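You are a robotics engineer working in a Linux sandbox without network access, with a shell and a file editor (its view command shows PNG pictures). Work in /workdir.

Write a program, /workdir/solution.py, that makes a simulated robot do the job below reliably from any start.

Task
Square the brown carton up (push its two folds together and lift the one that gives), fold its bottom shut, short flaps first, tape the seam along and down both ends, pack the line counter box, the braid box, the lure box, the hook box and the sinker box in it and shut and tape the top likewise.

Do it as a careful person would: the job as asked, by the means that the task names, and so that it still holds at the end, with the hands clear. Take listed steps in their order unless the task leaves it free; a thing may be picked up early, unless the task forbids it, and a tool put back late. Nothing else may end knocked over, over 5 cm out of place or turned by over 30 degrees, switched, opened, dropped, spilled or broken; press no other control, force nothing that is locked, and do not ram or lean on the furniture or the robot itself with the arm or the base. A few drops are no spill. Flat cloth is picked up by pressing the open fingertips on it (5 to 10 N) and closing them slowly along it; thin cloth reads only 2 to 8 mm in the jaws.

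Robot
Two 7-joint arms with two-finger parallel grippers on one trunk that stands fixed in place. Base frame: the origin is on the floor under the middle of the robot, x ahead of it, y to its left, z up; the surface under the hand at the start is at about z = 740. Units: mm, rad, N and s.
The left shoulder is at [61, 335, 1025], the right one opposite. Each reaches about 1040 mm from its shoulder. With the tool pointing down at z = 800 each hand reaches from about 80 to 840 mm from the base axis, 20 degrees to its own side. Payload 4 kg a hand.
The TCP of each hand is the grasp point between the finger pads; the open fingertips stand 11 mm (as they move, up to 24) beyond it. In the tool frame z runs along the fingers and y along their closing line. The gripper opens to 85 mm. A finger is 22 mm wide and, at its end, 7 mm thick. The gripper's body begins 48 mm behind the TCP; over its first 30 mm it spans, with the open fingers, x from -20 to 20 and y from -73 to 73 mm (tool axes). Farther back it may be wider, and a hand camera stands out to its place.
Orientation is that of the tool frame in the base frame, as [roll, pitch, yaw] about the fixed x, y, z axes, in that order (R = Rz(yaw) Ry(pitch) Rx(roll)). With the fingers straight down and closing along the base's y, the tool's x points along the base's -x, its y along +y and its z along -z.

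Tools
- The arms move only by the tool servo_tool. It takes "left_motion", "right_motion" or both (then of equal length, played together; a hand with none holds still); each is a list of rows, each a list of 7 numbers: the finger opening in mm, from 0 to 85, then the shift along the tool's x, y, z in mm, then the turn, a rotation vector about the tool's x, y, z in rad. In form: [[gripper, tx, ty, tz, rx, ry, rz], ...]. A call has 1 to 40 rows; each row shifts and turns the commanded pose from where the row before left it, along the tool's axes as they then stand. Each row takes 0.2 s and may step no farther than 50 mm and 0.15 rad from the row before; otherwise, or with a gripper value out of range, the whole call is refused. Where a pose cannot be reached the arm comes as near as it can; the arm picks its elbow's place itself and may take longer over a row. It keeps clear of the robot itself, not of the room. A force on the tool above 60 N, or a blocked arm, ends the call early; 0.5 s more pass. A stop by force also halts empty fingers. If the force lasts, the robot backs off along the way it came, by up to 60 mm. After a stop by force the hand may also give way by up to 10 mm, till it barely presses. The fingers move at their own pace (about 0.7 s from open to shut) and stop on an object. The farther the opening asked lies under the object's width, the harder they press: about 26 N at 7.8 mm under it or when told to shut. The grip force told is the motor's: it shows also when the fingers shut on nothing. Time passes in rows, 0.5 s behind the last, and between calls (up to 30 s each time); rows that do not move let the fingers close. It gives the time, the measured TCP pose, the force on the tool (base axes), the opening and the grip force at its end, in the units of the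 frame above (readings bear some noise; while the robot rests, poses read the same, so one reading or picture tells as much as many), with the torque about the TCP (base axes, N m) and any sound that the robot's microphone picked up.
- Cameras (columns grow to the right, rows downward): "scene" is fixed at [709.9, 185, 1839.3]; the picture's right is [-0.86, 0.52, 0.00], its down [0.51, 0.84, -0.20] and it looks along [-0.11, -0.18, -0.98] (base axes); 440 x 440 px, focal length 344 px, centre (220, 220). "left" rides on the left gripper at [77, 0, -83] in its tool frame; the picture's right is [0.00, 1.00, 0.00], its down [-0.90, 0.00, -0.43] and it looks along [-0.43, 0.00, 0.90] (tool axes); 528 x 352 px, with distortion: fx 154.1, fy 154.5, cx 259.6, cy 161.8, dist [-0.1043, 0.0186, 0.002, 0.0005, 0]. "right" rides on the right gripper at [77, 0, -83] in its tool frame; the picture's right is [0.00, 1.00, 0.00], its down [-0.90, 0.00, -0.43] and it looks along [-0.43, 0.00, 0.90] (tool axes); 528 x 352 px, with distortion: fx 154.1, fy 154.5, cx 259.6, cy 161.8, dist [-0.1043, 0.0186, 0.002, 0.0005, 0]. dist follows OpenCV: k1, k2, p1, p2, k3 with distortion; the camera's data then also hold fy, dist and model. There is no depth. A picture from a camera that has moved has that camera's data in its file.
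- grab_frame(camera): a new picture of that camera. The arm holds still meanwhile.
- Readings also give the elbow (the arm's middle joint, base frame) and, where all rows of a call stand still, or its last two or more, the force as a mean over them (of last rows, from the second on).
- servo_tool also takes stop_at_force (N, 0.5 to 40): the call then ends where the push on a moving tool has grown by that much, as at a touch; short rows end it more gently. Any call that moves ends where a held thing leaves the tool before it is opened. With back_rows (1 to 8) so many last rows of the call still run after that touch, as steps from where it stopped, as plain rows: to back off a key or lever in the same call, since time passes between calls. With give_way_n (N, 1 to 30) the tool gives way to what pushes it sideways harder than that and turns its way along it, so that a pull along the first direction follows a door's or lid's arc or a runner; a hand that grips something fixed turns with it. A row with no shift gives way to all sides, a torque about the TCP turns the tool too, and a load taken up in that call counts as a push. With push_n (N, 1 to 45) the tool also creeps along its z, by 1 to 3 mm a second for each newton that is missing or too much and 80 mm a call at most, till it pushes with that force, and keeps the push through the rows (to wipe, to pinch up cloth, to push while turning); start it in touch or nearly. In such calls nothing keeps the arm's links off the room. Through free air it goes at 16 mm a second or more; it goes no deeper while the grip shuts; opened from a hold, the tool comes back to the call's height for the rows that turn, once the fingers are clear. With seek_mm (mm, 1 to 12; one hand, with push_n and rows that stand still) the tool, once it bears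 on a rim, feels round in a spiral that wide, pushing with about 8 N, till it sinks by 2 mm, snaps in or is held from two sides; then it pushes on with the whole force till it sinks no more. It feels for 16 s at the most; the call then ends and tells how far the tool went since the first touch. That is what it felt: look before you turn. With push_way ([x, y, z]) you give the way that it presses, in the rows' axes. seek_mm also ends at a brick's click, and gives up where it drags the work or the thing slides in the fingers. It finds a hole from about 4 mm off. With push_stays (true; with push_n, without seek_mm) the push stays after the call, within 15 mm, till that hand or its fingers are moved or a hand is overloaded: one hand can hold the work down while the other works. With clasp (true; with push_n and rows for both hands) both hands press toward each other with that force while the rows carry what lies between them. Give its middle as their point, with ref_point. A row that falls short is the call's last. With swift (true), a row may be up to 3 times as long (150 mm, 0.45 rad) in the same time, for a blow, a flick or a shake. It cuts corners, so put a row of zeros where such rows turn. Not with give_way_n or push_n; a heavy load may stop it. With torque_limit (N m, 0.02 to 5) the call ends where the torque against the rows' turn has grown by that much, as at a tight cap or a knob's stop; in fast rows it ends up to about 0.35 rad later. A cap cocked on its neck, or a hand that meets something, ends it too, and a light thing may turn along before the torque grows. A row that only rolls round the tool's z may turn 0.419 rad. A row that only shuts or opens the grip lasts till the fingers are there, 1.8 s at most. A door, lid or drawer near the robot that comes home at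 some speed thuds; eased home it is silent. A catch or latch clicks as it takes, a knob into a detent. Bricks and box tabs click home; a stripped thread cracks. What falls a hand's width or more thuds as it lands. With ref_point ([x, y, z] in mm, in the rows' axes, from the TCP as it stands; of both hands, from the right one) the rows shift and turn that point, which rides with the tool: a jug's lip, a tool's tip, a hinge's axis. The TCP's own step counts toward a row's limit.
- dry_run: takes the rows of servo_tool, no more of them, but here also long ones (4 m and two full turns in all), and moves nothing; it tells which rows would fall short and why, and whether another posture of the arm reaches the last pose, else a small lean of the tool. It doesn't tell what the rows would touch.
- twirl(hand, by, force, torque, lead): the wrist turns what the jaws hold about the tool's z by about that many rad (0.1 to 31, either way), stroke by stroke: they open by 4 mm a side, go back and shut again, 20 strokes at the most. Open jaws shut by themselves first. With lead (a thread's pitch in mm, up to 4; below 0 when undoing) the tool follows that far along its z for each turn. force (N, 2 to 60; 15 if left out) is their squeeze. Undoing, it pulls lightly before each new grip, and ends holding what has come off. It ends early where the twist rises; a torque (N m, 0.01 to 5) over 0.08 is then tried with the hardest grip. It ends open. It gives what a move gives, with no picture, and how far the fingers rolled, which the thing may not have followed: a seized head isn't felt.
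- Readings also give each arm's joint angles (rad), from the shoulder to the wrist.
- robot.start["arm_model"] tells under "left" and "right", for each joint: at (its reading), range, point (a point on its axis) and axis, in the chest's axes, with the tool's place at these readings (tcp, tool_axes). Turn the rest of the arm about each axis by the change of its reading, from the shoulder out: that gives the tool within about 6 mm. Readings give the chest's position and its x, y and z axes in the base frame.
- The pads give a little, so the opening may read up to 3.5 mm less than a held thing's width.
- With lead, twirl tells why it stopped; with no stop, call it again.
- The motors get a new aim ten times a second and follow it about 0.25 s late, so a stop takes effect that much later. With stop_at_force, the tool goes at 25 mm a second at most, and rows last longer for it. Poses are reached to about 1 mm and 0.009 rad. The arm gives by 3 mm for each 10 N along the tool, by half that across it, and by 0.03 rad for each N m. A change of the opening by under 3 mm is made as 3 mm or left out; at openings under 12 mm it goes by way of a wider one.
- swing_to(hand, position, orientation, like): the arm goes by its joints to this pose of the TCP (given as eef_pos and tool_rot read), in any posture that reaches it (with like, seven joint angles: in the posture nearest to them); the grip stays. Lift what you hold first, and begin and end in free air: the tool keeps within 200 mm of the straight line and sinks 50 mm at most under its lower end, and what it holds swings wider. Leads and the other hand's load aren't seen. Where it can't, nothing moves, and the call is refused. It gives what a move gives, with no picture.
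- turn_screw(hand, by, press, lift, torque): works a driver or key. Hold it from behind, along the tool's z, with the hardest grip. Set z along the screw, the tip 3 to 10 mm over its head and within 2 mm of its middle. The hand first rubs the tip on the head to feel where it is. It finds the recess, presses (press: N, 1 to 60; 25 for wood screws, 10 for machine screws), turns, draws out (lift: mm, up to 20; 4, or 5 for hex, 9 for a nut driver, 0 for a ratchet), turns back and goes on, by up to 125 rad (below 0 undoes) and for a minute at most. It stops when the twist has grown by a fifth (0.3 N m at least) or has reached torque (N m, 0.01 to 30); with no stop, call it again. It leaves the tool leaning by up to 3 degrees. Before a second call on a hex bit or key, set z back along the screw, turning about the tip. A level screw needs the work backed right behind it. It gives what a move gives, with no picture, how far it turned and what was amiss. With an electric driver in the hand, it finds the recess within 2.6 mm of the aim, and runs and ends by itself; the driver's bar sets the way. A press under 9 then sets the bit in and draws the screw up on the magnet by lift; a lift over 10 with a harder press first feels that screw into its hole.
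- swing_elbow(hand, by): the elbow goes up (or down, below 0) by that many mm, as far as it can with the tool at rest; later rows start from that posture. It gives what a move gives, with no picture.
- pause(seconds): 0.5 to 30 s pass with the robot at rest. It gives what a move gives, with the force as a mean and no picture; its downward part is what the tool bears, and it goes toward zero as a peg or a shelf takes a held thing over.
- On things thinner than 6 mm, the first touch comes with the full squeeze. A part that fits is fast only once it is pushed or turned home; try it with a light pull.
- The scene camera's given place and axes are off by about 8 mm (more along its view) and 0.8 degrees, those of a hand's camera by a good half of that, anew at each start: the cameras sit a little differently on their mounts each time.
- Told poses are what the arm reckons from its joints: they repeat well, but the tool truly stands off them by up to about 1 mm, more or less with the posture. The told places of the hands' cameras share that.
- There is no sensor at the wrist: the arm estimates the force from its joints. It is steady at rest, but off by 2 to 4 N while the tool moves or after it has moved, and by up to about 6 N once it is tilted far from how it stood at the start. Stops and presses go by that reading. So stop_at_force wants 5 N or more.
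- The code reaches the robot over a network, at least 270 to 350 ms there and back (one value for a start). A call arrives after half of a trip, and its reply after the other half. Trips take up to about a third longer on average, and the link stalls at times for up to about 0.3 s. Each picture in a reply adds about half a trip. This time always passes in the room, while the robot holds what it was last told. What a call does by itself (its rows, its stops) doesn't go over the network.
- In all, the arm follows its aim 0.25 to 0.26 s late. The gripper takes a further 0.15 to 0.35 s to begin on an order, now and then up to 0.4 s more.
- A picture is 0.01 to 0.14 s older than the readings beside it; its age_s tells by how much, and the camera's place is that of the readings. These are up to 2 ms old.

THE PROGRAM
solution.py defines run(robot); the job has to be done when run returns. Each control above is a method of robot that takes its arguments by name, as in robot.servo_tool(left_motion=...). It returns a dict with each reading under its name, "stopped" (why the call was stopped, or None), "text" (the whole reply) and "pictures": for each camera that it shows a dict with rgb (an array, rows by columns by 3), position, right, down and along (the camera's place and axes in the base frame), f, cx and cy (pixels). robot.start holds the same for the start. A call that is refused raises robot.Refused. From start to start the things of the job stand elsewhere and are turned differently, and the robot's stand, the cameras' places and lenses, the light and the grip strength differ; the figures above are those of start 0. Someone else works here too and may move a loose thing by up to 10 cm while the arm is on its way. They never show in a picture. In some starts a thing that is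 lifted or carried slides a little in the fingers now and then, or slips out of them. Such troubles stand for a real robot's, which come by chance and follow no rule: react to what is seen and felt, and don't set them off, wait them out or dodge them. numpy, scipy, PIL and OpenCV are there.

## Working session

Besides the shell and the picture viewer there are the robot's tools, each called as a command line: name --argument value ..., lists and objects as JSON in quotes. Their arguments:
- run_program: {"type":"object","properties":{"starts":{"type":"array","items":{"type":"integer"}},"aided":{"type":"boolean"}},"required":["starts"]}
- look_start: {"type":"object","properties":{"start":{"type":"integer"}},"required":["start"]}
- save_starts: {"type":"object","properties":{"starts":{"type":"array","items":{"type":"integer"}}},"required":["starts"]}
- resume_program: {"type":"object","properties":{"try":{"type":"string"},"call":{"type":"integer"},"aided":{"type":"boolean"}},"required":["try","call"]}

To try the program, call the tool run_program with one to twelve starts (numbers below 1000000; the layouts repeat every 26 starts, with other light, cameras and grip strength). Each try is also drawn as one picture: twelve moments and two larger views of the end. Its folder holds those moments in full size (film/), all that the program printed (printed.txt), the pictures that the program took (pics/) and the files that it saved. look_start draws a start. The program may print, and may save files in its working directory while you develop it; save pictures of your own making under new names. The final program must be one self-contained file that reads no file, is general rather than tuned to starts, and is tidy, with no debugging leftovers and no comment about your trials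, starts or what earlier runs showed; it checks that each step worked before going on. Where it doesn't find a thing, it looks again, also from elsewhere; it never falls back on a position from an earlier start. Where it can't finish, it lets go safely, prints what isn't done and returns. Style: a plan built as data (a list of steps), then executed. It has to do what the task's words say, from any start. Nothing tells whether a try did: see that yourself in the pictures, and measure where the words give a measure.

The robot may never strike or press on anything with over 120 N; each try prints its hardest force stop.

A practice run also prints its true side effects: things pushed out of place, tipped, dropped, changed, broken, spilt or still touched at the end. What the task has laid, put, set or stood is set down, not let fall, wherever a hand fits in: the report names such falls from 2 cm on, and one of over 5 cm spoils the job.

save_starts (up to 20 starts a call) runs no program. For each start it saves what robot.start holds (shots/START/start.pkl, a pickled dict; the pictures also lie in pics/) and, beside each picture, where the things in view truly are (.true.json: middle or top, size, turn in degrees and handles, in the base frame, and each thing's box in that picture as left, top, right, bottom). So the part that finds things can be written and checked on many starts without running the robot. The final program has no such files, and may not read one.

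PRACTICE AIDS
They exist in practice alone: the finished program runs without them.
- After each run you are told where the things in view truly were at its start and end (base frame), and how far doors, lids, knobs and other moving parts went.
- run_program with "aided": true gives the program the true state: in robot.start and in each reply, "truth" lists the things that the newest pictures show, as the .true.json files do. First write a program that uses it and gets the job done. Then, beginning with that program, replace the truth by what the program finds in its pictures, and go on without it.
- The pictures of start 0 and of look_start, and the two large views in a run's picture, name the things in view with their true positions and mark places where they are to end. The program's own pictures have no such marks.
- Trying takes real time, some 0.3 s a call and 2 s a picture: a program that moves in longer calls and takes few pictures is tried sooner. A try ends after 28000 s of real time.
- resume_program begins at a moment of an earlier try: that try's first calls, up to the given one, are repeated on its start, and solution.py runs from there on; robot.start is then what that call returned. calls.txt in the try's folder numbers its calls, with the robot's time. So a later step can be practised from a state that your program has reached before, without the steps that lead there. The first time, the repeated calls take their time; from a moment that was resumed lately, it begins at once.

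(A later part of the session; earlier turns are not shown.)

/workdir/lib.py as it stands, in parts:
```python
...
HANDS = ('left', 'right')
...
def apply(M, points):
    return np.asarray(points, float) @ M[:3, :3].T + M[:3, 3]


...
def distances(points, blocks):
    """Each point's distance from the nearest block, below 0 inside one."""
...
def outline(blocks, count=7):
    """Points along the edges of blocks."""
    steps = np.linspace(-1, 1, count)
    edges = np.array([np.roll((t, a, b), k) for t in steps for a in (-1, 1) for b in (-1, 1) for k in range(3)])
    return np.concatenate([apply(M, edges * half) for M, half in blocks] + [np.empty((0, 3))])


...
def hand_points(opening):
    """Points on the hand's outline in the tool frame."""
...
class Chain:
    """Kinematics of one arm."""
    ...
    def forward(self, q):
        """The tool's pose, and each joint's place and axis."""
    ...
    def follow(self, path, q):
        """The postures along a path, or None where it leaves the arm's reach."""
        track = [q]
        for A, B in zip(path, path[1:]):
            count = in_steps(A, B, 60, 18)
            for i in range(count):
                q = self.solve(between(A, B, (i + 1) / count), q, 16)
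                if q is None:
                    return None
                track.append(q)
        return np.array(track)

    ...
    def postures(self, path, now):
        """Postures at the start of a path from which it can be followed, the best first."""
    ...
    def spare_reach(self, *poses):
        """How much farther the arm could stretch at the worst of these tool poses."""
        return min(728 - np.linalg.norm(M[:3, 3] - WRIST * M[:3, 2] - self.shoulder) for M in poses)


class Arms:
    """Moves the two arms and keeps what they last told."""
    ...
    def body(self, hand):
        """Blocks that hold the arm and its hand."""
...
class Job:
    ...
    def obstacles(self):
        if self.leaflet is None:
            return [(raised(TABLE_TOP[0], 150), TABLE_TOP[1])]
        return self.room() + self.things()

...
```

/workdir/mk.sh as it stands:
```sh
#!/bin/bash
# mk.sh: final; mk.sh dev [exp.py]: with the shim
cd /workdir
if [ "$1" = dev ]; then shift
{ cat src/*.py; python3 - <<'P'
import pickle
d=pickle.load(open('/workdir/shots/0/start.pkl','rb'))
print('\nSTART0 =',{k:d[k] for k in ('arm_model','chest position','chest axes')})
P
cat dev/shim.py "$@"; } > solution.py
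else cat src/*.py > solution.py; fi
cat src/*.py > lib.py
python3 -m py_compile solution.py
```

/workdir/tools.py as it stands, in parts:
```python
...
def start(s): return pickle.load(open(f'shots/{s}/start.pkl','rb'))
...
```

```bash
cd /workdir && cat dev/shim.py res.py fake.py ed.py
```

```text
# ================= dev shim
import pickle, base64, time, traceback
np.set_printoptions(precision=1, suppress=True, linewidth=200, sign=' ')
FIRST, LAST, STATE, OVERRIDE = 0, 99, None, True
class Dev: log=None; truth={}; calls=0; pics=0; looks=[]; step=-1; states={}; t=0; worst={}
def LOG(*a): print(*a, file=Dev.log, flush=True)
def I(v): return ' '.join('%.0f' % x for x in np.ravel(v))
class Proxy:
    def __init__(s, r):
        s._r=r; s.Refused=r.Refused; s.start=dict(r.start)
        if 'left_eef_pos' not in s.start: s.start=dict(r.pause(seconds=0.5)); Dev.calls+=1
        for k in START0: s.start.setdefault(k, START0[k])
    def __getattr__(s, n):
        f=getattr(s._r, n)
        def g(**k):
            Dev.calls+=1
            try: r=f(**k)
            except s.Refused as e:
                LOG(Dev.calls, n, 'REFUSED', str(e)[:120]); raise
            if n=='grab_frame':
                r['pictures'][k['camera']]['number']=Dev.pics; Dev.pics+=1
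                Dev.truth.update({t['name'].replace('brown carton ',''): t for t in r.get('truth', [])})
            elif n=='dry_run':
                if 'would fall short: row' in r['text']: LOG(Dev.calls,'dry', re.search(r'would fall short: (.{0,70})', r['text']).group(1))
            else:
                Dev.t=r['time_s']; hs=[h for h in HANDS if h+'_motion' in k or k.get('hand')==h] or HANDS
                fr=traceback.extract_stack(); who=[x for x in fr if x.name not in ('g','go','move','grip','travel','glide','swing','wait','stand_by','roll','squeeze')][-1]
                x=[l for l in r['text'].split('\n') if 'heard' in l or 'out of reach' in l]
                LOG(Dev.calls, '%.0fs'%r['time_s'], n[:5], who.name, *['%s %s F %s g%.1f'%(h[0].upper(), I(r[h+'_eef_pos']), I(r[h+'_force']), r[h+'_grip_width']) for h in hs], ('STOP '+r['stopped'][:90]) if r['stopped'] else '', *[l[:110] for l in x])
            return r
        return g
def model_points(al):
    a = np.radians(al); w = vec(-np.cos(a), 0, np.sin(a)); o = vec(np.sin(a), 0, np.cos(a)); P = {}
    for nm, c, h in (('front', vec(110, 0, -2), 51), ('back', vec(110, 0, 2) + 150 * w, 51), ('right', 75 * w - 2 * o, 47), ('left', vec(220, 0, 0) + 75 * w + 2 * o, 47)):
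        P[nm + ' bottom flap'] = c + h * Y; P[nm + ' top flap'] = c - h * Y
    P['right wall'] = vec(0, 0, 0); P['back wall'] = 150 * w; P['left wall'] = 150 * w + 220 * X
    return P, w
def true_carton(c):
    t=Dev.truth; al=[t[k]['now'] if k!='back wall' else 180-t[k]['now'] for k in t if k.endswith('wall')]
    al=al[0] if al else getattr(Dev,'al',90); Dev.al=al
    P,w=model_points(al); ks=[k for k in P if k in t]
    if len(ks)<3: return None
    A,B=np.array([P[k] for k in ks]),np.array([t[k]['pivot'] for k in ks])
    u,sv,vt=np.linalg.svd((B-B.mean(0)).T@(A-A.mean(0))); R=u@np.diag([1,1,np.linalg.det(u@vt)])@vt
    if sv[1]<500: return None
    F=pose(B.mean(0)-R@A.mean(0),R); s=c.state.copy()
    if c.lying:
        M=F@pose((35,0,0)); s[[0,1,3,6]]=M[0,3],M[1,3],yaw_of(M),al
        return s, np.degrees(np.arccos(min(1,R[2,2])))
    K=F@pose(P['left wall']/2); x=K[:3,0]*np.sign(K[:3,0]@c.place()[:3,0]); W=upright(*K[:3,3],np.degrees(np.arctan2(x[1],x[0])))
    d=W[:3,:3].T@R@w; d*=np.sign(d[1]); s[:7]=*W[:3,3],yaw_of(W),0,0,np.degrees(np.arctan2(d[1],d[0]))
    for k in ks:
        if k.endswith('flap'):
            p=apply(inverse(W),t[k]['pivot']); side=(0 if p[0]>0 else 2) if abs(p[0])>90 else (1 if p[1]>0 else 3)
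            s[(7 if p[2]>0 else 11)+side]=t[k]['now']
    return s, np.degrees(np.arccos(min(1,abs(R[2,1]))))
def snapshot(job): return pickle.dumps({k:(v.__dict__ if isinstance(v,Thing) else {n:b.__dict__ for n,b in v.items()} if k=='boxes' else [b.name for b in v] if k=='packed' else {h:b.name for h,b in v.items()} if k=='held' else v) for k,v in job.__dict__.items() if k not in ('robot','arms')})
def restore(job, data):
    d=pickle.loads(data); job.carton.__dict__.update(d.pop('carton')); job.gun.__dict__.update(d.pop('gun'))
    for n,b in d.pop('boxes').items(): job.boxes[n].__dict__.update({k:v for k,v in b.items() if k!='paint'})
    all_={t.name:t for t in (job.carton,job.gun,*job.boxes.values())}
    job.packed=[all_[n] for n in d.pop('packed')]; job.held={h:all_[n] for h,n in d.pop('held').items()}; job.__dict__.update(d)
_take,_sc,_sight,_held=Job.take,Job.sight_carton,Job.sight,see_held
def take(job,*cameras):
    Dev.truth={}; n=Dev.pics; V=_take(job,*cameras); arms=job.arms.body('left')+job.arms.body('right')
    for i,v in enumerate(V): v.meta=(v.camera,n+i,arms)
    Dev.looks.append(dict(kind='take',step=Dev.step,views=[v.meta for v in V],job=snapshot(job),truth=dict(Dev.truth))); Dev.last=V
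    return V
def sight_carton(job,views,unknown):
    c=job.carton; rec=Dev.looks[-1]; rec.update(kind='carton',unknown=unknown); t0=time.process_time(); ok=_sc(job,views,unknown); t=true_carton(c)
    msg='  SEE carton #%d %s %.0fs a%.2f  %s | %s'%(len(Dev.looks)-1,'' if ok else 'FAIL',time.process_time()-t0,agreement(c,views)[0],I(c.state[[0,1,3]]),I(c.state[6:11]))
    if t:
        rec['true']=t[0]; e=c.state-t[0]; e[:2]=e[:2]@turn(Z,c.state[3])[:2,:2]; big=max(np.abs(e[:2]).max()/5,abs(e[3])/2.5,abs(e[6])/5,np.abs(e[7:11]).max()/9)
        msg+=' err %s | %s tilt %.0f %s'%(e[[0,1,3]],I(e[6:11]),t[1],'BAD' if big>1 else '')
        if OVERRIDE and (big>1 or not ok): c.state[:]=t[0]; ok=True; print('bad carton look',len(Dev.looks)-1,'step',Dev.step)
    LOG(msg); return ok
def thing_error(b):
    t=Dev.truth.get(b.name)
    if not t or not isinstance(b,Box): return None
    M=b.place(); return np.r_[(M[:3,3]-t['centre'])@M[:3,:3],(yaw_of(M)-t['yaw']+90)%180-90,t.get('tilt',0)]
def sight(job,thing,views):
    Dev.looks[-1].update(kind='thing',name=thing.name); t0=time.process_time(); ok=_sight(job,thing,views); e=thing_error(thing)
    LOG('  SEE %s #%d %s %.0fs a%s %s'%(thing.name,len(Dev.looks)-1,'' if ok else 'FAIL',time.process_time()-t0,I(100*np.array(agreement(thing,views,job.things(thing,*job.packed)))),thing.state[[0,1,3]]),'' if e is None else 'err %s'%e)
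    if OVERRIDE and e is not None and (not ok or np.abs(e[[0,1,3]]).max()>5):
        t=Dev.truth[thing.name]; thing.put(upright(*t['centre'],t['yaw'])); ok=True; print('bad box look',len(Dev.looks)-1)
    return ok
def see_held(job,hand,*a):
    g=job.grasp[hand].copy(); r=_held(job,hand,*a); th=job.held[hand]; Dev.looks[-1].update(kind='held',hand=hand,args=a); t=Dev.truth.get(th.name)
    LOG('  SEE held #%d'%(len(Dev.looks)-1),th.name,'gone' if r is None else (th.state[:6],I(100*np.array(agreement(th,Dev.last)))),t and ('true centre in fit',apply(inverse(th.place()),t['centre']),'in nominal',apply(inverse(job.arms.pose(hand)@g),t['centre'])) )
    return r
Job.take,Job.sight_carton,Job.sight=take,sight_carton,sight
def after_step(job):
    if Dev.step==0:
        Dev.truth={k:v for l in Dev.looks for k,v in l['truth'].items()}; t=true_carton(job.carton)
        LOG('  mounts',*[np.round(m,1) for m in job.mounts.values()]); LOG('  gun',job.gun.state[[0,1,3]])
        if t: LOG('  flat err',(job.carton.state-t[0])[[0,1,3]],*[(b.name[:2],None if thing_error(b) is None else thing_error(b)[[0,1,3]]) for b in job.boxes.values()])
    if job.packed and Dev.truth:
        LOG('  inside',*['%s %s y%.0f t%s;'%(b.name[:2],I(apply(inverse(job.carton.middle()),t['centre'])),(t['yaw']-job.carton.state[3]+90)%180-90,t.get('tilt')) for b in job.packed for t in [Dev.truth.get(b.name)] if t])
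def extra(job): pass
def run(robot):
    Dev.log=open('log.txt','w'); job=Job(Proxy(robot)); Dev.job=job
    if STATE:
        st=pickle.loads(base64.b64decode(STATE)); restore(job,st['job']); job.arms.opening=st['opening']; job.arms.aim=st['aim']; job.arms.load=st['load']; Dev.calls+=st['calls']
        job.arms.chain={h:Chain(st['model'],h) for h in HANDS}; model=st['model']
    else: model={k:job.robot.start[k] for k in START0}
    try:
        for Dev.step,(name,step,*details) in list(enumerate(PLAN))[FIRST:LAST+1]:
            LOG('==== %d %s'%(Dev.step,name)); step(job,*details); after_step(job)
            Dev.states[Dev.step+1]=dict(job=snapshot(job),opening=dict(job.arms.opening),aim=dict(job.arms.aim),load=dict(job.arms.load),calls=Dev.calls,model=model)
        extra(job); print('done',Dev.step)
    except Exception as e:
        print('FAILED step',Dev.step,repr(e)[:200]); LOG(traceback.format_exc())
    pickle.dump(dict(looks=Dev.looks,states=Dev.states),open('dev.pkl','wb'))
# res.py run_folder first [last] [exp]: builds a resume program, prints the call to resume from
import sys,pickle,base64,subprocess
st=pickle.load(open(f'runs/{sys.argv[1]}/dev.pkl','rb'))['states'][int(sys.argv[2])]
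open('/tmp/res.py','w').write(f"FIRST,LAST={sys.argv[2]},{sys.argv[3] if len(sys.argv)>3 else 99}\nSTATE={base64.b64encode(pickle.dumps(st))!r}\n")
subprocess.run(['./mk.sh','dev','/tmp/res.py']+sys.argv[4:]); print('resume at call',st['calls'])
import sys,time,pickle,traceback
import lib, tools
from lib import *
np.set_printoptions(precision=0,suppress=True,linewidth=200)
L=pickle.load(open('layouts.pkl','rb'))
class Refused(Exception): pass
class Fake:
    Refused=Refused
    def __init__(s,n):
        s.start=tools.start(n); s.ch={h:Chain(s.start,h) for h in HANDS}; s.q={h:np.array(s.start[h+'_joint angles']) for h in HANDS}; s.g=dict.fromkeys(HANDS,85.); s.notes={}; s.n=0; s.sw=0
        s.M={h:s.ch[h].forward(s.q[h])[0] for h in HANDS}; s.job=None
    def reply(s,text=''):
        r=dict(stopped=None,text=text)
        for h in HANDS:
            M=s.M[h]; g=s.g[h]
            if g==0 and h=='left' and (s.job.held.get(h) is s.job.gun or (M[2,3]<790 and np.linalg.norm(M[:3,3]-s.job.gun.place()[:3,3])<200 and M[2,2]>-0.7)): g=22.4
            if g in (48,34,40) : g+=3.2
            r.update({h+'_eef_pos':M[:3,3].copy(),h+'_tool_rot':Rotation.from_matrix(M[:3,:3]).as_euler('xyz'),h+'_joint angles':s.q[h],h+'_force':[0,0,0],h+'_grip_width':g})
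        return r
    def low(s,key,v):
        who=[x for x in traceback.extract_stack() if x.filename.endswith('lib.py') and x.name not in ('go','move','grip','travel','glide','swing','wait','roll','squeeze')][-1]
        k=(s.step,who.name,key); s.notes[k]=min(v,s.notes.get(k,999))
    def check(s,h):
        j=s.job
        if j.leaflet is None: return
        M,P,_=s.ch[h].forward(s.q[h]); hp=apply(s.M[h],hand_points(s.g[h])); arm=np.vstack([np.linspace(P[2],P[3],4),np.linspace(P[3],P[5],7)])
        busy=[t for t in j.boxes.values() if np.linalg.norm(t.place()[:3,3]-M[:3,3])<60 and s.step>8]+([j.gun] if np.linalg.norm(j.gun.place()[:3,3]-M[:3,3])<230 and M[2,2]>-0.7 else [])
        B=j.things(j.carton,*busy,*j.packed)+j.obstacles()[1:2]
        v=distances(hp,B).min()
        if v<2: s.low(h[0]+' hand-thing',v)
        if hp[:,2].min()<741: s.low(h[0]+' table',hp[:,2].min()-740)
        v=min(distances(arm,j.obstacles()).min()-48,distances(hp[-80:],j.things() if not j.carton.lying and not 8<=s.step<=8 else B).min()+5)
        if v<2: s.low(h[0]+' arm-thing',v)
        o=HANDS[1-HANDS.index(h)]; Po=s.ch[o].forward(s.q[o])[1]; Mo=s.M[o]
        OB=[rod(Po[1],Po[3],48),rod(Po[3],Po[5],42),block(Mo,(-38,38),(-38,38),(-345,-80)),block(Mo,(-56,99),(-22,22),(-116,-80)),block(Mo,(-18,18),(-65,65),(-85,-20))]
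        pts=np.vstack([hp,apply(s.M[h],outline(j.arms.load[h],4))])
        v=min(distances(pts,OB).min(),distances(arm,OB).min()-45)
        if v<10: s.low('arm-arm',v)
    def play(s,k,real):
        s.n+=1; q=dict(s.q); M=dict(s.M); n=len(next(v for a,v in k.items() if a.endswith('_motion')))
        for i in range(n):
            for h in HANDS:
                if h+'_motion' in k:
                    r=k[h+'_motion'][i]; N=M[h]@pose(r[1:4],from_rotvec(r[4:]))
                    if real: assert np.linalg.norm(r[1:4])<=50.01 and np.linalg.norm(r[4:])<=0.1501
                    t=s.ch[h].follow([M[h],N],q[h])
                    if t is None:
                        if real: s.low(h[0]+' REACH',s.ch[h].spare_reach(N))
                        return 'would fall short: row out of reach'
                    q[h],M[h]=t[-1],N
                    if real:
                        s.q[h],s.M[h],s.g[h]=q[h],N,r[0]
                        if i%3==0 or i==n-1: s.check(h)
        return 'heard: snap'
    def servo_tool(s,**k): return s.reply(s.play(k,True))
    def dry_run(s,**k): return dict(text=s.play(k,False))
    def pause(s,seconds): return s.reply()
    def swing_to(s,hand,position,orientation,like):
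        s.sw+=1; s.q[hand]=np.array(like); s.M[hand]=pose(position,Rotation.from_euler('xyz',orientation).as_matrix()); return s.reply()
def sight_carton(job,views,unknown):
    if unknown.get(6)==(2,26): job.carton.state[6]=14
    return True
Job.take=lambda job,*c:[0,0]; Job.sight_carton=sight_carton; Job.sight=lambda *a:True
lib.see_held=lambda job,hand,*a: inverse(job.grasp[hand])
lib.tape_shows=lambda *a:1
for n in map(int,sys.argv[1:]):
    t0=time.time(); f=Fake(n); job=f.job=Job(f); l=L[n]; f.step=0; info=[]
    job.stand_by(vec(600,60,780))
    job.carton.put(upright(*l['o'],744,l['yaw'])@pose((185,0,0))); job.gun.put(upright(*l['hub'][:2],769,l['hub'][2])); job.gun_home=job.gun.place()
    for k,b in job.boxes.items():
        c,y,_=l['boxes'].get(k,((300,0),0,0)); b.put(upright(*c,b.state[2],y))
    job.edge=upright(*l['edge'][0],740,l['edge'][1]); job.leaflet=upright(*l['leaf'][0],740,l['leaf'][1]+180)
    job.leaflet=job.leaflet@pose((apply(inverse(job.leaflet),job.gun.place()[:3,3])[0]+130,0,0))
    try:
        for f.step,(name,step,*d) in list(enumerate(PLAN))[1:]:
            c0=job.carton.state[[0,1,3]].copy(); g0=job.gun.state[[0,1,3]].copy(); step(job,*d)
            if f.step==1: info.append('slide %s r%.0f'%(job.carton.state[[0,1,3]]-c0,room_to_square(job,flat_frame(job.carton),outline(job.things(job.carton),9))))
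            if f.step==2: info.append('gun %s'%((job.gun.state[[0,1,3]]-g0+180)%360-180))
            if f.step in (4,8): info.append('%s'%job.carton.state[[0,1,3]])
    except Trouble as e: info.append('TROUBLE %d %s in %s'%(f.step,e,[x.name+':%d'%x.lineno for x in traceback.extract_tb(e.__traceback__)][1:-1]))
    print(n,*info,'calls',f.n,'sw',f.sw,'%.0fs'%(time.time()-t0),'\n     ',*['%d %s %s %.0f;'%(*k,v) for k,v in f.notes.items()],flush=True)
def sub(p,*pairs):
    p='/workdir/'+p; s=open(p).read()
    for a,b in pairs:
        assert a in s,a
        s=s.replace(a,b)
    open(p,'w').write(s)
```

```bash
cd /workdir && export OMP_NUM_THREADS=1 && ./mk.sh dev && cat > dbg.py <<'E'
import sys,re
src=open('fake.py').read().split("for n in map(int")
exec(src[0])
_clear=Arms.clear; _tr=Arms.travel
def why(self,hand,track):
    other = HANDS[1 - HANDS.index(hand)]
    names=['room']*3+['carton']*12+['x']*40
    blocks = self.obstacles() + self.body(other)
    n=len(self.obstacles())
    shape = np.vstack([hand_points(self.opening[hand]), outline(self.load[hand], 4)])
    out=[]
    for q in track:
        M, joints, _ = self.chain[hand].forward(q)
        arm = np.vstack([np.linspace(joints[2], joints[3], 4), np.linspace(joints[3], joints[5], 7)])
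        d=[(min(distances(apply(M, shape), [b]).min(), distances(arm, [b]).min() - 48),i) for i,b in enumerate(blocks)]
        out.append(min(d))
    k=int(np.argmin([o[0] for o in out]))
    return 'start %.0f end %.0f min %.0f at %d/%d block %d/%d'%(out[0][0],out[-1][0],out[k][0],k,len(out),out[k][1],n)
LOGS=[]
def clear(self,hand,track):
    r=_clear(self,hand,track); LOGS.append(('clear',r,track)); return r
def travel(self,hand,path,by=()):
    LOGS.clear()
    try: return _tr(self,hand,path,by)
    except Trouble:
        print('  from',self.aim[hand][:3,3],self.aim[hand][:3,2]*100,'q',self.joints(hand)*10,'to',[(M[:3,3],round(self.chain[hand].spare_reach(M))) for M in path[:6]],path[0][:3,2]*100,path[0][:3,0]*100)
        print('  postures',len(self.chain[hand].postures(path,self.joints(hand))),len(self.chain[hand].postures(path[:1],self.joints(hand))))
        for _,r,t in LOGS[:8]: print('   ',r,why(self,hand,t))
        raise
Arms.clear=clear; Arms.travel=travel
exec("for n in map(int"+src[1])
E
(python dbg.py 0 3 5 7 > /tmp/a.txt &  python dbg.py 9 10 12 14 > /tmp/b.txt; wait); cat /tmp/a.txt /tmp/b.txt | cut -c1-330
```

```text
  from [491.  42. 954.] [  -0.   -0. -100.] q [  5.   6.  -2.  14. -30. -12. -14.] to [(array([631., 230., 971.]), 29), (array([631., 230., 789.]), 71)] [-24.   0. -97.] [  0. 100.  -0.]
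  postures 8 8
    False start 35 end 25 min -2 at 3/9 block 7/22
    False start 35 end 25 min 14 at 5/12 block 7/22
    False start 35 end 25 min -2 at 3/25 block 10/22
    False start 35 end 25 min -2 at 3/25 block 10/22
    False start 35 end 25 min -2 at 2/25 block 10/22
    False start 35 end 25 min -2 at 10/25 block 7/22
    True start 35 end 44 min 35 at 0/3 block 7/22
    False start 44 end 25 min 10 at 1/25 block 7/22
0 slide [-83.  46.  15.] r-8 gun [ 0.  0. 20.] [630. 160. 100.] [650. 170.  90.] TROUBLE 12 the left arm finds no way to [631. 230. 971.] in ['pack:1608', 'travel:24'] calls 180 sw 12 19s 
     
  from [ 388. -335. 1108.] [ 35.  70. -62.] q [-19.   5. -16.  19.  -4.  11.  16.] to [(array([678., -30., 864.]), 26), (array([678., -30., 774.]), 39), (array([678., -30., 864.]), 26), (array([491.,  78., 971.]), 33), (array([491.,  78., 789.]), 75)] [   0.    0. -100.] [  -9. -100.    0.]
  postures 3 7
    True start 187 end 33 min 33 at 9/10 block 13/23
    False start 187 end 33 min -120 at 11/25 block 2/23
    False start 187 end 33 min -120 at 12/25 block 2/23
    False start 187 end 33 min -120 at 10/25 block 2/23
    False start 187 end 66 min -120 at 7/25 block 2/23
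    False start 187 end 66 min -120 at 8/25 block 2/23
    False start 187 end 66 min -120 at 12/25 block 2/23
    True start 187 end 187 min 187 at 2/3 block 2/23
3 slide [0. 0. 0.] r22 gun [0. 0. 3.] [510. 120.  90.] [510. 120.  90.] TROUBLE 11 the right arm finds no way to [678. -30. 864.] in ['pack:1603', 'take_box:1579', 'travel:24'] calls 146 sw 11 10s 
     
  from [601. 108. 959.] [-24.   0. -97.] q [  2.  10.  -7.   6.   5.  18. -22.] to [(array([386., -27., 864.]), 223), (array([386., -27., 774.]), 242), (array([386., -27., 864.]), 223), (array([601., 210., 971.]), 58), (array([601., 210., 789.]), 101)] [   0.    0. -100.] [-87. -50.   0.]
  postures 3 6
    False start 34 end 80 min 19 at 1/25 block 10/23
    False start 34 end 80 min 3 at 2/25 block 13/23
    False start 34 end 80 min 15 at 1/25 block 10/23
    False start 34 end 158 min 23 at 1/25 block 10/23
    False start 34 end 158 min 15 at 2/25 block 13/23
    False start 34 end 158 min 22 at 1/25 block 10/23
5 slide [0. 0. 0.] r-0 gun [0. 0. 0.] [620. 150.  90.] [620. 150.  90.] TROUBLE 12 the left arm finds no way to [386. -27. 864.] in ['pack:1603', 'take_box:1579', 'travel:24'] calls 153 sw 13 11s 
     
  from [ 470. -115.  954.] [   0.    0. -100.] q [  8.   8.  -1.  10.   1.  14. -16.] to [(array([611., 130., 971.]), 24), (array([611., 130., 789.]), 65)] [-24.   0. -97.] [ -0. 100.   0.]
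  postures 6 6
    False start 36 end 24 min -2 at 3/7 block 7/22
    False start 36 end 24 min 15 at 4/9 block 7/22
    False start 36 end 25 min -2 at 9/25 block 7/22
    False start 36 end 24 min -2 at 15/25 block 7/22
    False start 36 end 25 min -2 at 10/25 block 10/22
    False start 36 end 25 min 2 at 22/25 block 13/22
    True start 36 end 77 min 36 at 0/3 block 7/22
    False start 77 end 25 min 3 at 6/25 block 7/22
7 slide [-14.  14.  10.] r8 gun [0. 0. 4.] [640.  80.  95.] [630.  70.  90.] TROUBLE 12 the left arm finds no way to [611. 130. 971.] in ['pack:1608', 'travel:24'] calls 179 sw 7 9s 
     
  from [643. -15. 959.] [   0.    0. -100.] q [ 4. 11. -6.  4.  6. 17.  1.] to [(array([623., 227., 978.]), 175), (array([623., 227., 796.]), 230)] [ 27.   2. -96.] [ -9. 100.   0.]
  postures 9 9
    False start 43 end 30 min -2 at 3/9 block 10/22
    False start 43 end 30 min 21 at 5/12 block 10/22
    False start 43 end 30 min -2 at 10/25 block 10/22
    False start 43 end 30 min -2 at 14/25 block 10/22
    False start 43 end 30 min -2 at 10/25 block 10/22
    False start 43 end 30 min -2 at 9/25 block 10/22
    False start 43 end 111 min -1 at 9/25 block 10/22
    False start 43 end 111 min -2 at 12/25 block 10/22
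9 slide [0. 0. 0.] r22 gun [0. 0. 0.] [620. 200.  90.] [610. 190.  95.] TROUBLE 10 the left arm finds no way to [623. 227. 978.] in ['pack:1608', 'travel:24'] calls 122 sw 9 8s 
     
  from [ 576. -106.  963.] [   0.    0. -100.] q [  7.  10.  -1.   4.   1.  17. -16.] to [(array([657.,  92., 982.]), 109), (array([657.,  92., 800.]), 160)] [ 28.  -0. -96.] [  0. 100.  -0.]
  postures 8 8
    False start 68 end 26 min -1 at 2/5 block 10/22
    False start 68 end 26 min 19 at 5/8 block 10/22
    False start 68 end 26 min -2 at 13/25 block 10/22
    False start 68 end 26 min -2 at 12/25 block 10/22
    False start 68 end 26 min -2 at 12/25 block 10/22
    False start 68 end 26 min -2 at 11/25 block 10/22
    False start 68 end 110 min 7 at 11/25 block 10/22
    False start 68 end 110 min -1 at 11/25 block 10/22
10 slide [-14.  14.   5.] r5 gun [0. 0. 4.] [640. 150.  90.] [640. 140.  90.] TROUBLE 9 the left arm finds no way to [657.  92. 982.] in ['pack:1608', 'travel:24'] calls 125 sw 10 8s 
     
  from [ 629.   40. 1049.] [-21. -50. -84.] q [ 1. 10. -6.  5. -1. 17. 11.] to [(array([ 751., -156.,  864.]), 24), (array([ 751., -156.,  774.]), 32), (array([ 751., -156.,  864.]), 24), (array([631., 118., 971.]), 54), (array([631., 118., 789.]), 86)] [ 43. -26. -87.] [ 74. -45.  50.]
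  postures 6 8
    False start 30 end 33 min -1 at 3/6 block 13/23
    False start 30 end 33 min 17 at 3/8 block 10/23
    False start 30 end 33 min -2 at 8/25 block 10/23
    False start 30 end 33 min -2 at 12/25 block 13/23
    False start 30 end 33 min -2 at 11/25 block 13/23
    False start 30 end 33 min -2 at 9/25 block 10/23
    False start 30 end 78 min -2 at 10/25 block 13/23
    False start 30 end 78 min -2 at 9/25 block 13/23
12 slide [-26.  66.  20.] r7 gun [0. 0. 0.] [640.  60.  95.] [650.  70.  90.] TROUBLE 12 the left arm finds no way to [ 751. -156.  864.] in ['pack:1603', 'take_box:1579', 'travel:24'] calls 167 sw 9 11s 
      11 take_box arm-arm 4;
  from [ 388.  515. 1108.] [ 35. -70. -62.] q [ -6.   5.   8.  16.  23. -20.  -7.] to [(array([352., -39., 864.]), 196), (array([352., -39., 774.]), 213), (array([352., -39., 864.]), 196), (array([611.,  68., 971.]), 28), (array([611.,  68., 789.]), 69)] [-17.   3. -98.] [ 97. -17. -17.]
  postures 7 8
    True start 257 end 75 min 75 at 10/11 block 20/23
    True start 257 end 75 min 75 at 14/15 block 20/23
    False start 257 end 75 min -2 at 21/25 block 10/23
    False start 257 end 75 min -2 at 17/25 block 13/23
    False start 257 end 75 min -1 at 21/25 block 7/23
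    False start 257 end 75 min 0 at 21/25 block 7/23
    False start 257 end 147 min -1 at 21/25 block 7/23
    False start 257 end 147 min 4 at 21/25 block 7/23
14 slide [0. 0. 5.] r7 gun [0. 0. 0.] [630. 110.  90.] [630. 110.  90.] TROUBLE 11 the left arm finds no way to [352. -39. 864.] in ['pack:1603', 'take_box:1579', 'travel:24'] calls 152 sw 9 9s 
     
```

```bash
cd /workdir && python - <<'E'
import tools,lib,numpy as np
s=tools.start(4)
for h in lib.HANDS:
    c=lib.Chain(s,h); print(c.low,c.high,s[h+'_joint angles'])
E
ls runs | tail -5; ls runs/031_start4; grep -h swing runs/0[23]*/calls.txt | cut -c1-260 | sort -u | head -20
```

```text
[-3.05433 -2.19911 -3.05433  0.03491 -3.05433 -2.04204 -3.05433] [3.05433 2.19911 3.05433 2.53073 3.05433 2.04204 3.05433] [-0.628, 0.822, -1.456, 1.436, 0.815, 1.578, 2.375]
[-3.05433 -2.19911 -3.05433  0.03491 -3.05433 -2.04204 -3.05433] [3.05433 2.19911 3.05433 2.53073 3.05433 2.04204 3.05433] [0.016, 0.374, -0.695, 1.424, 0.239, 1.428, 2.431]
027_start4
028_start4
029_start4
030_start4
031_start4
calls.txt
film
film.png
pics
printed.txt
solution.py
118 493.7 s swing_to
122 508.5 s swing_to
166 611.3 s swing_to
169 621.1 s swing_to
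172 629.9 s swing_to
174 627.3 s swing_to
176 635.6 s swing_to
176 637.7 s swing_to
179 650.8 s swing_to
179 651.6 s swing_to
180 662.8 s swing_to
180 663.6 s swing_to
181 658.6 s swing_to
182 675.8 s swing_to
190 698.5 s swing_to
191 707.7 s swing_to
194 711.7 s swing_to
2 11.1 s swing_to
204 737.5 s swing_to
209 750.3 s swing_to
```

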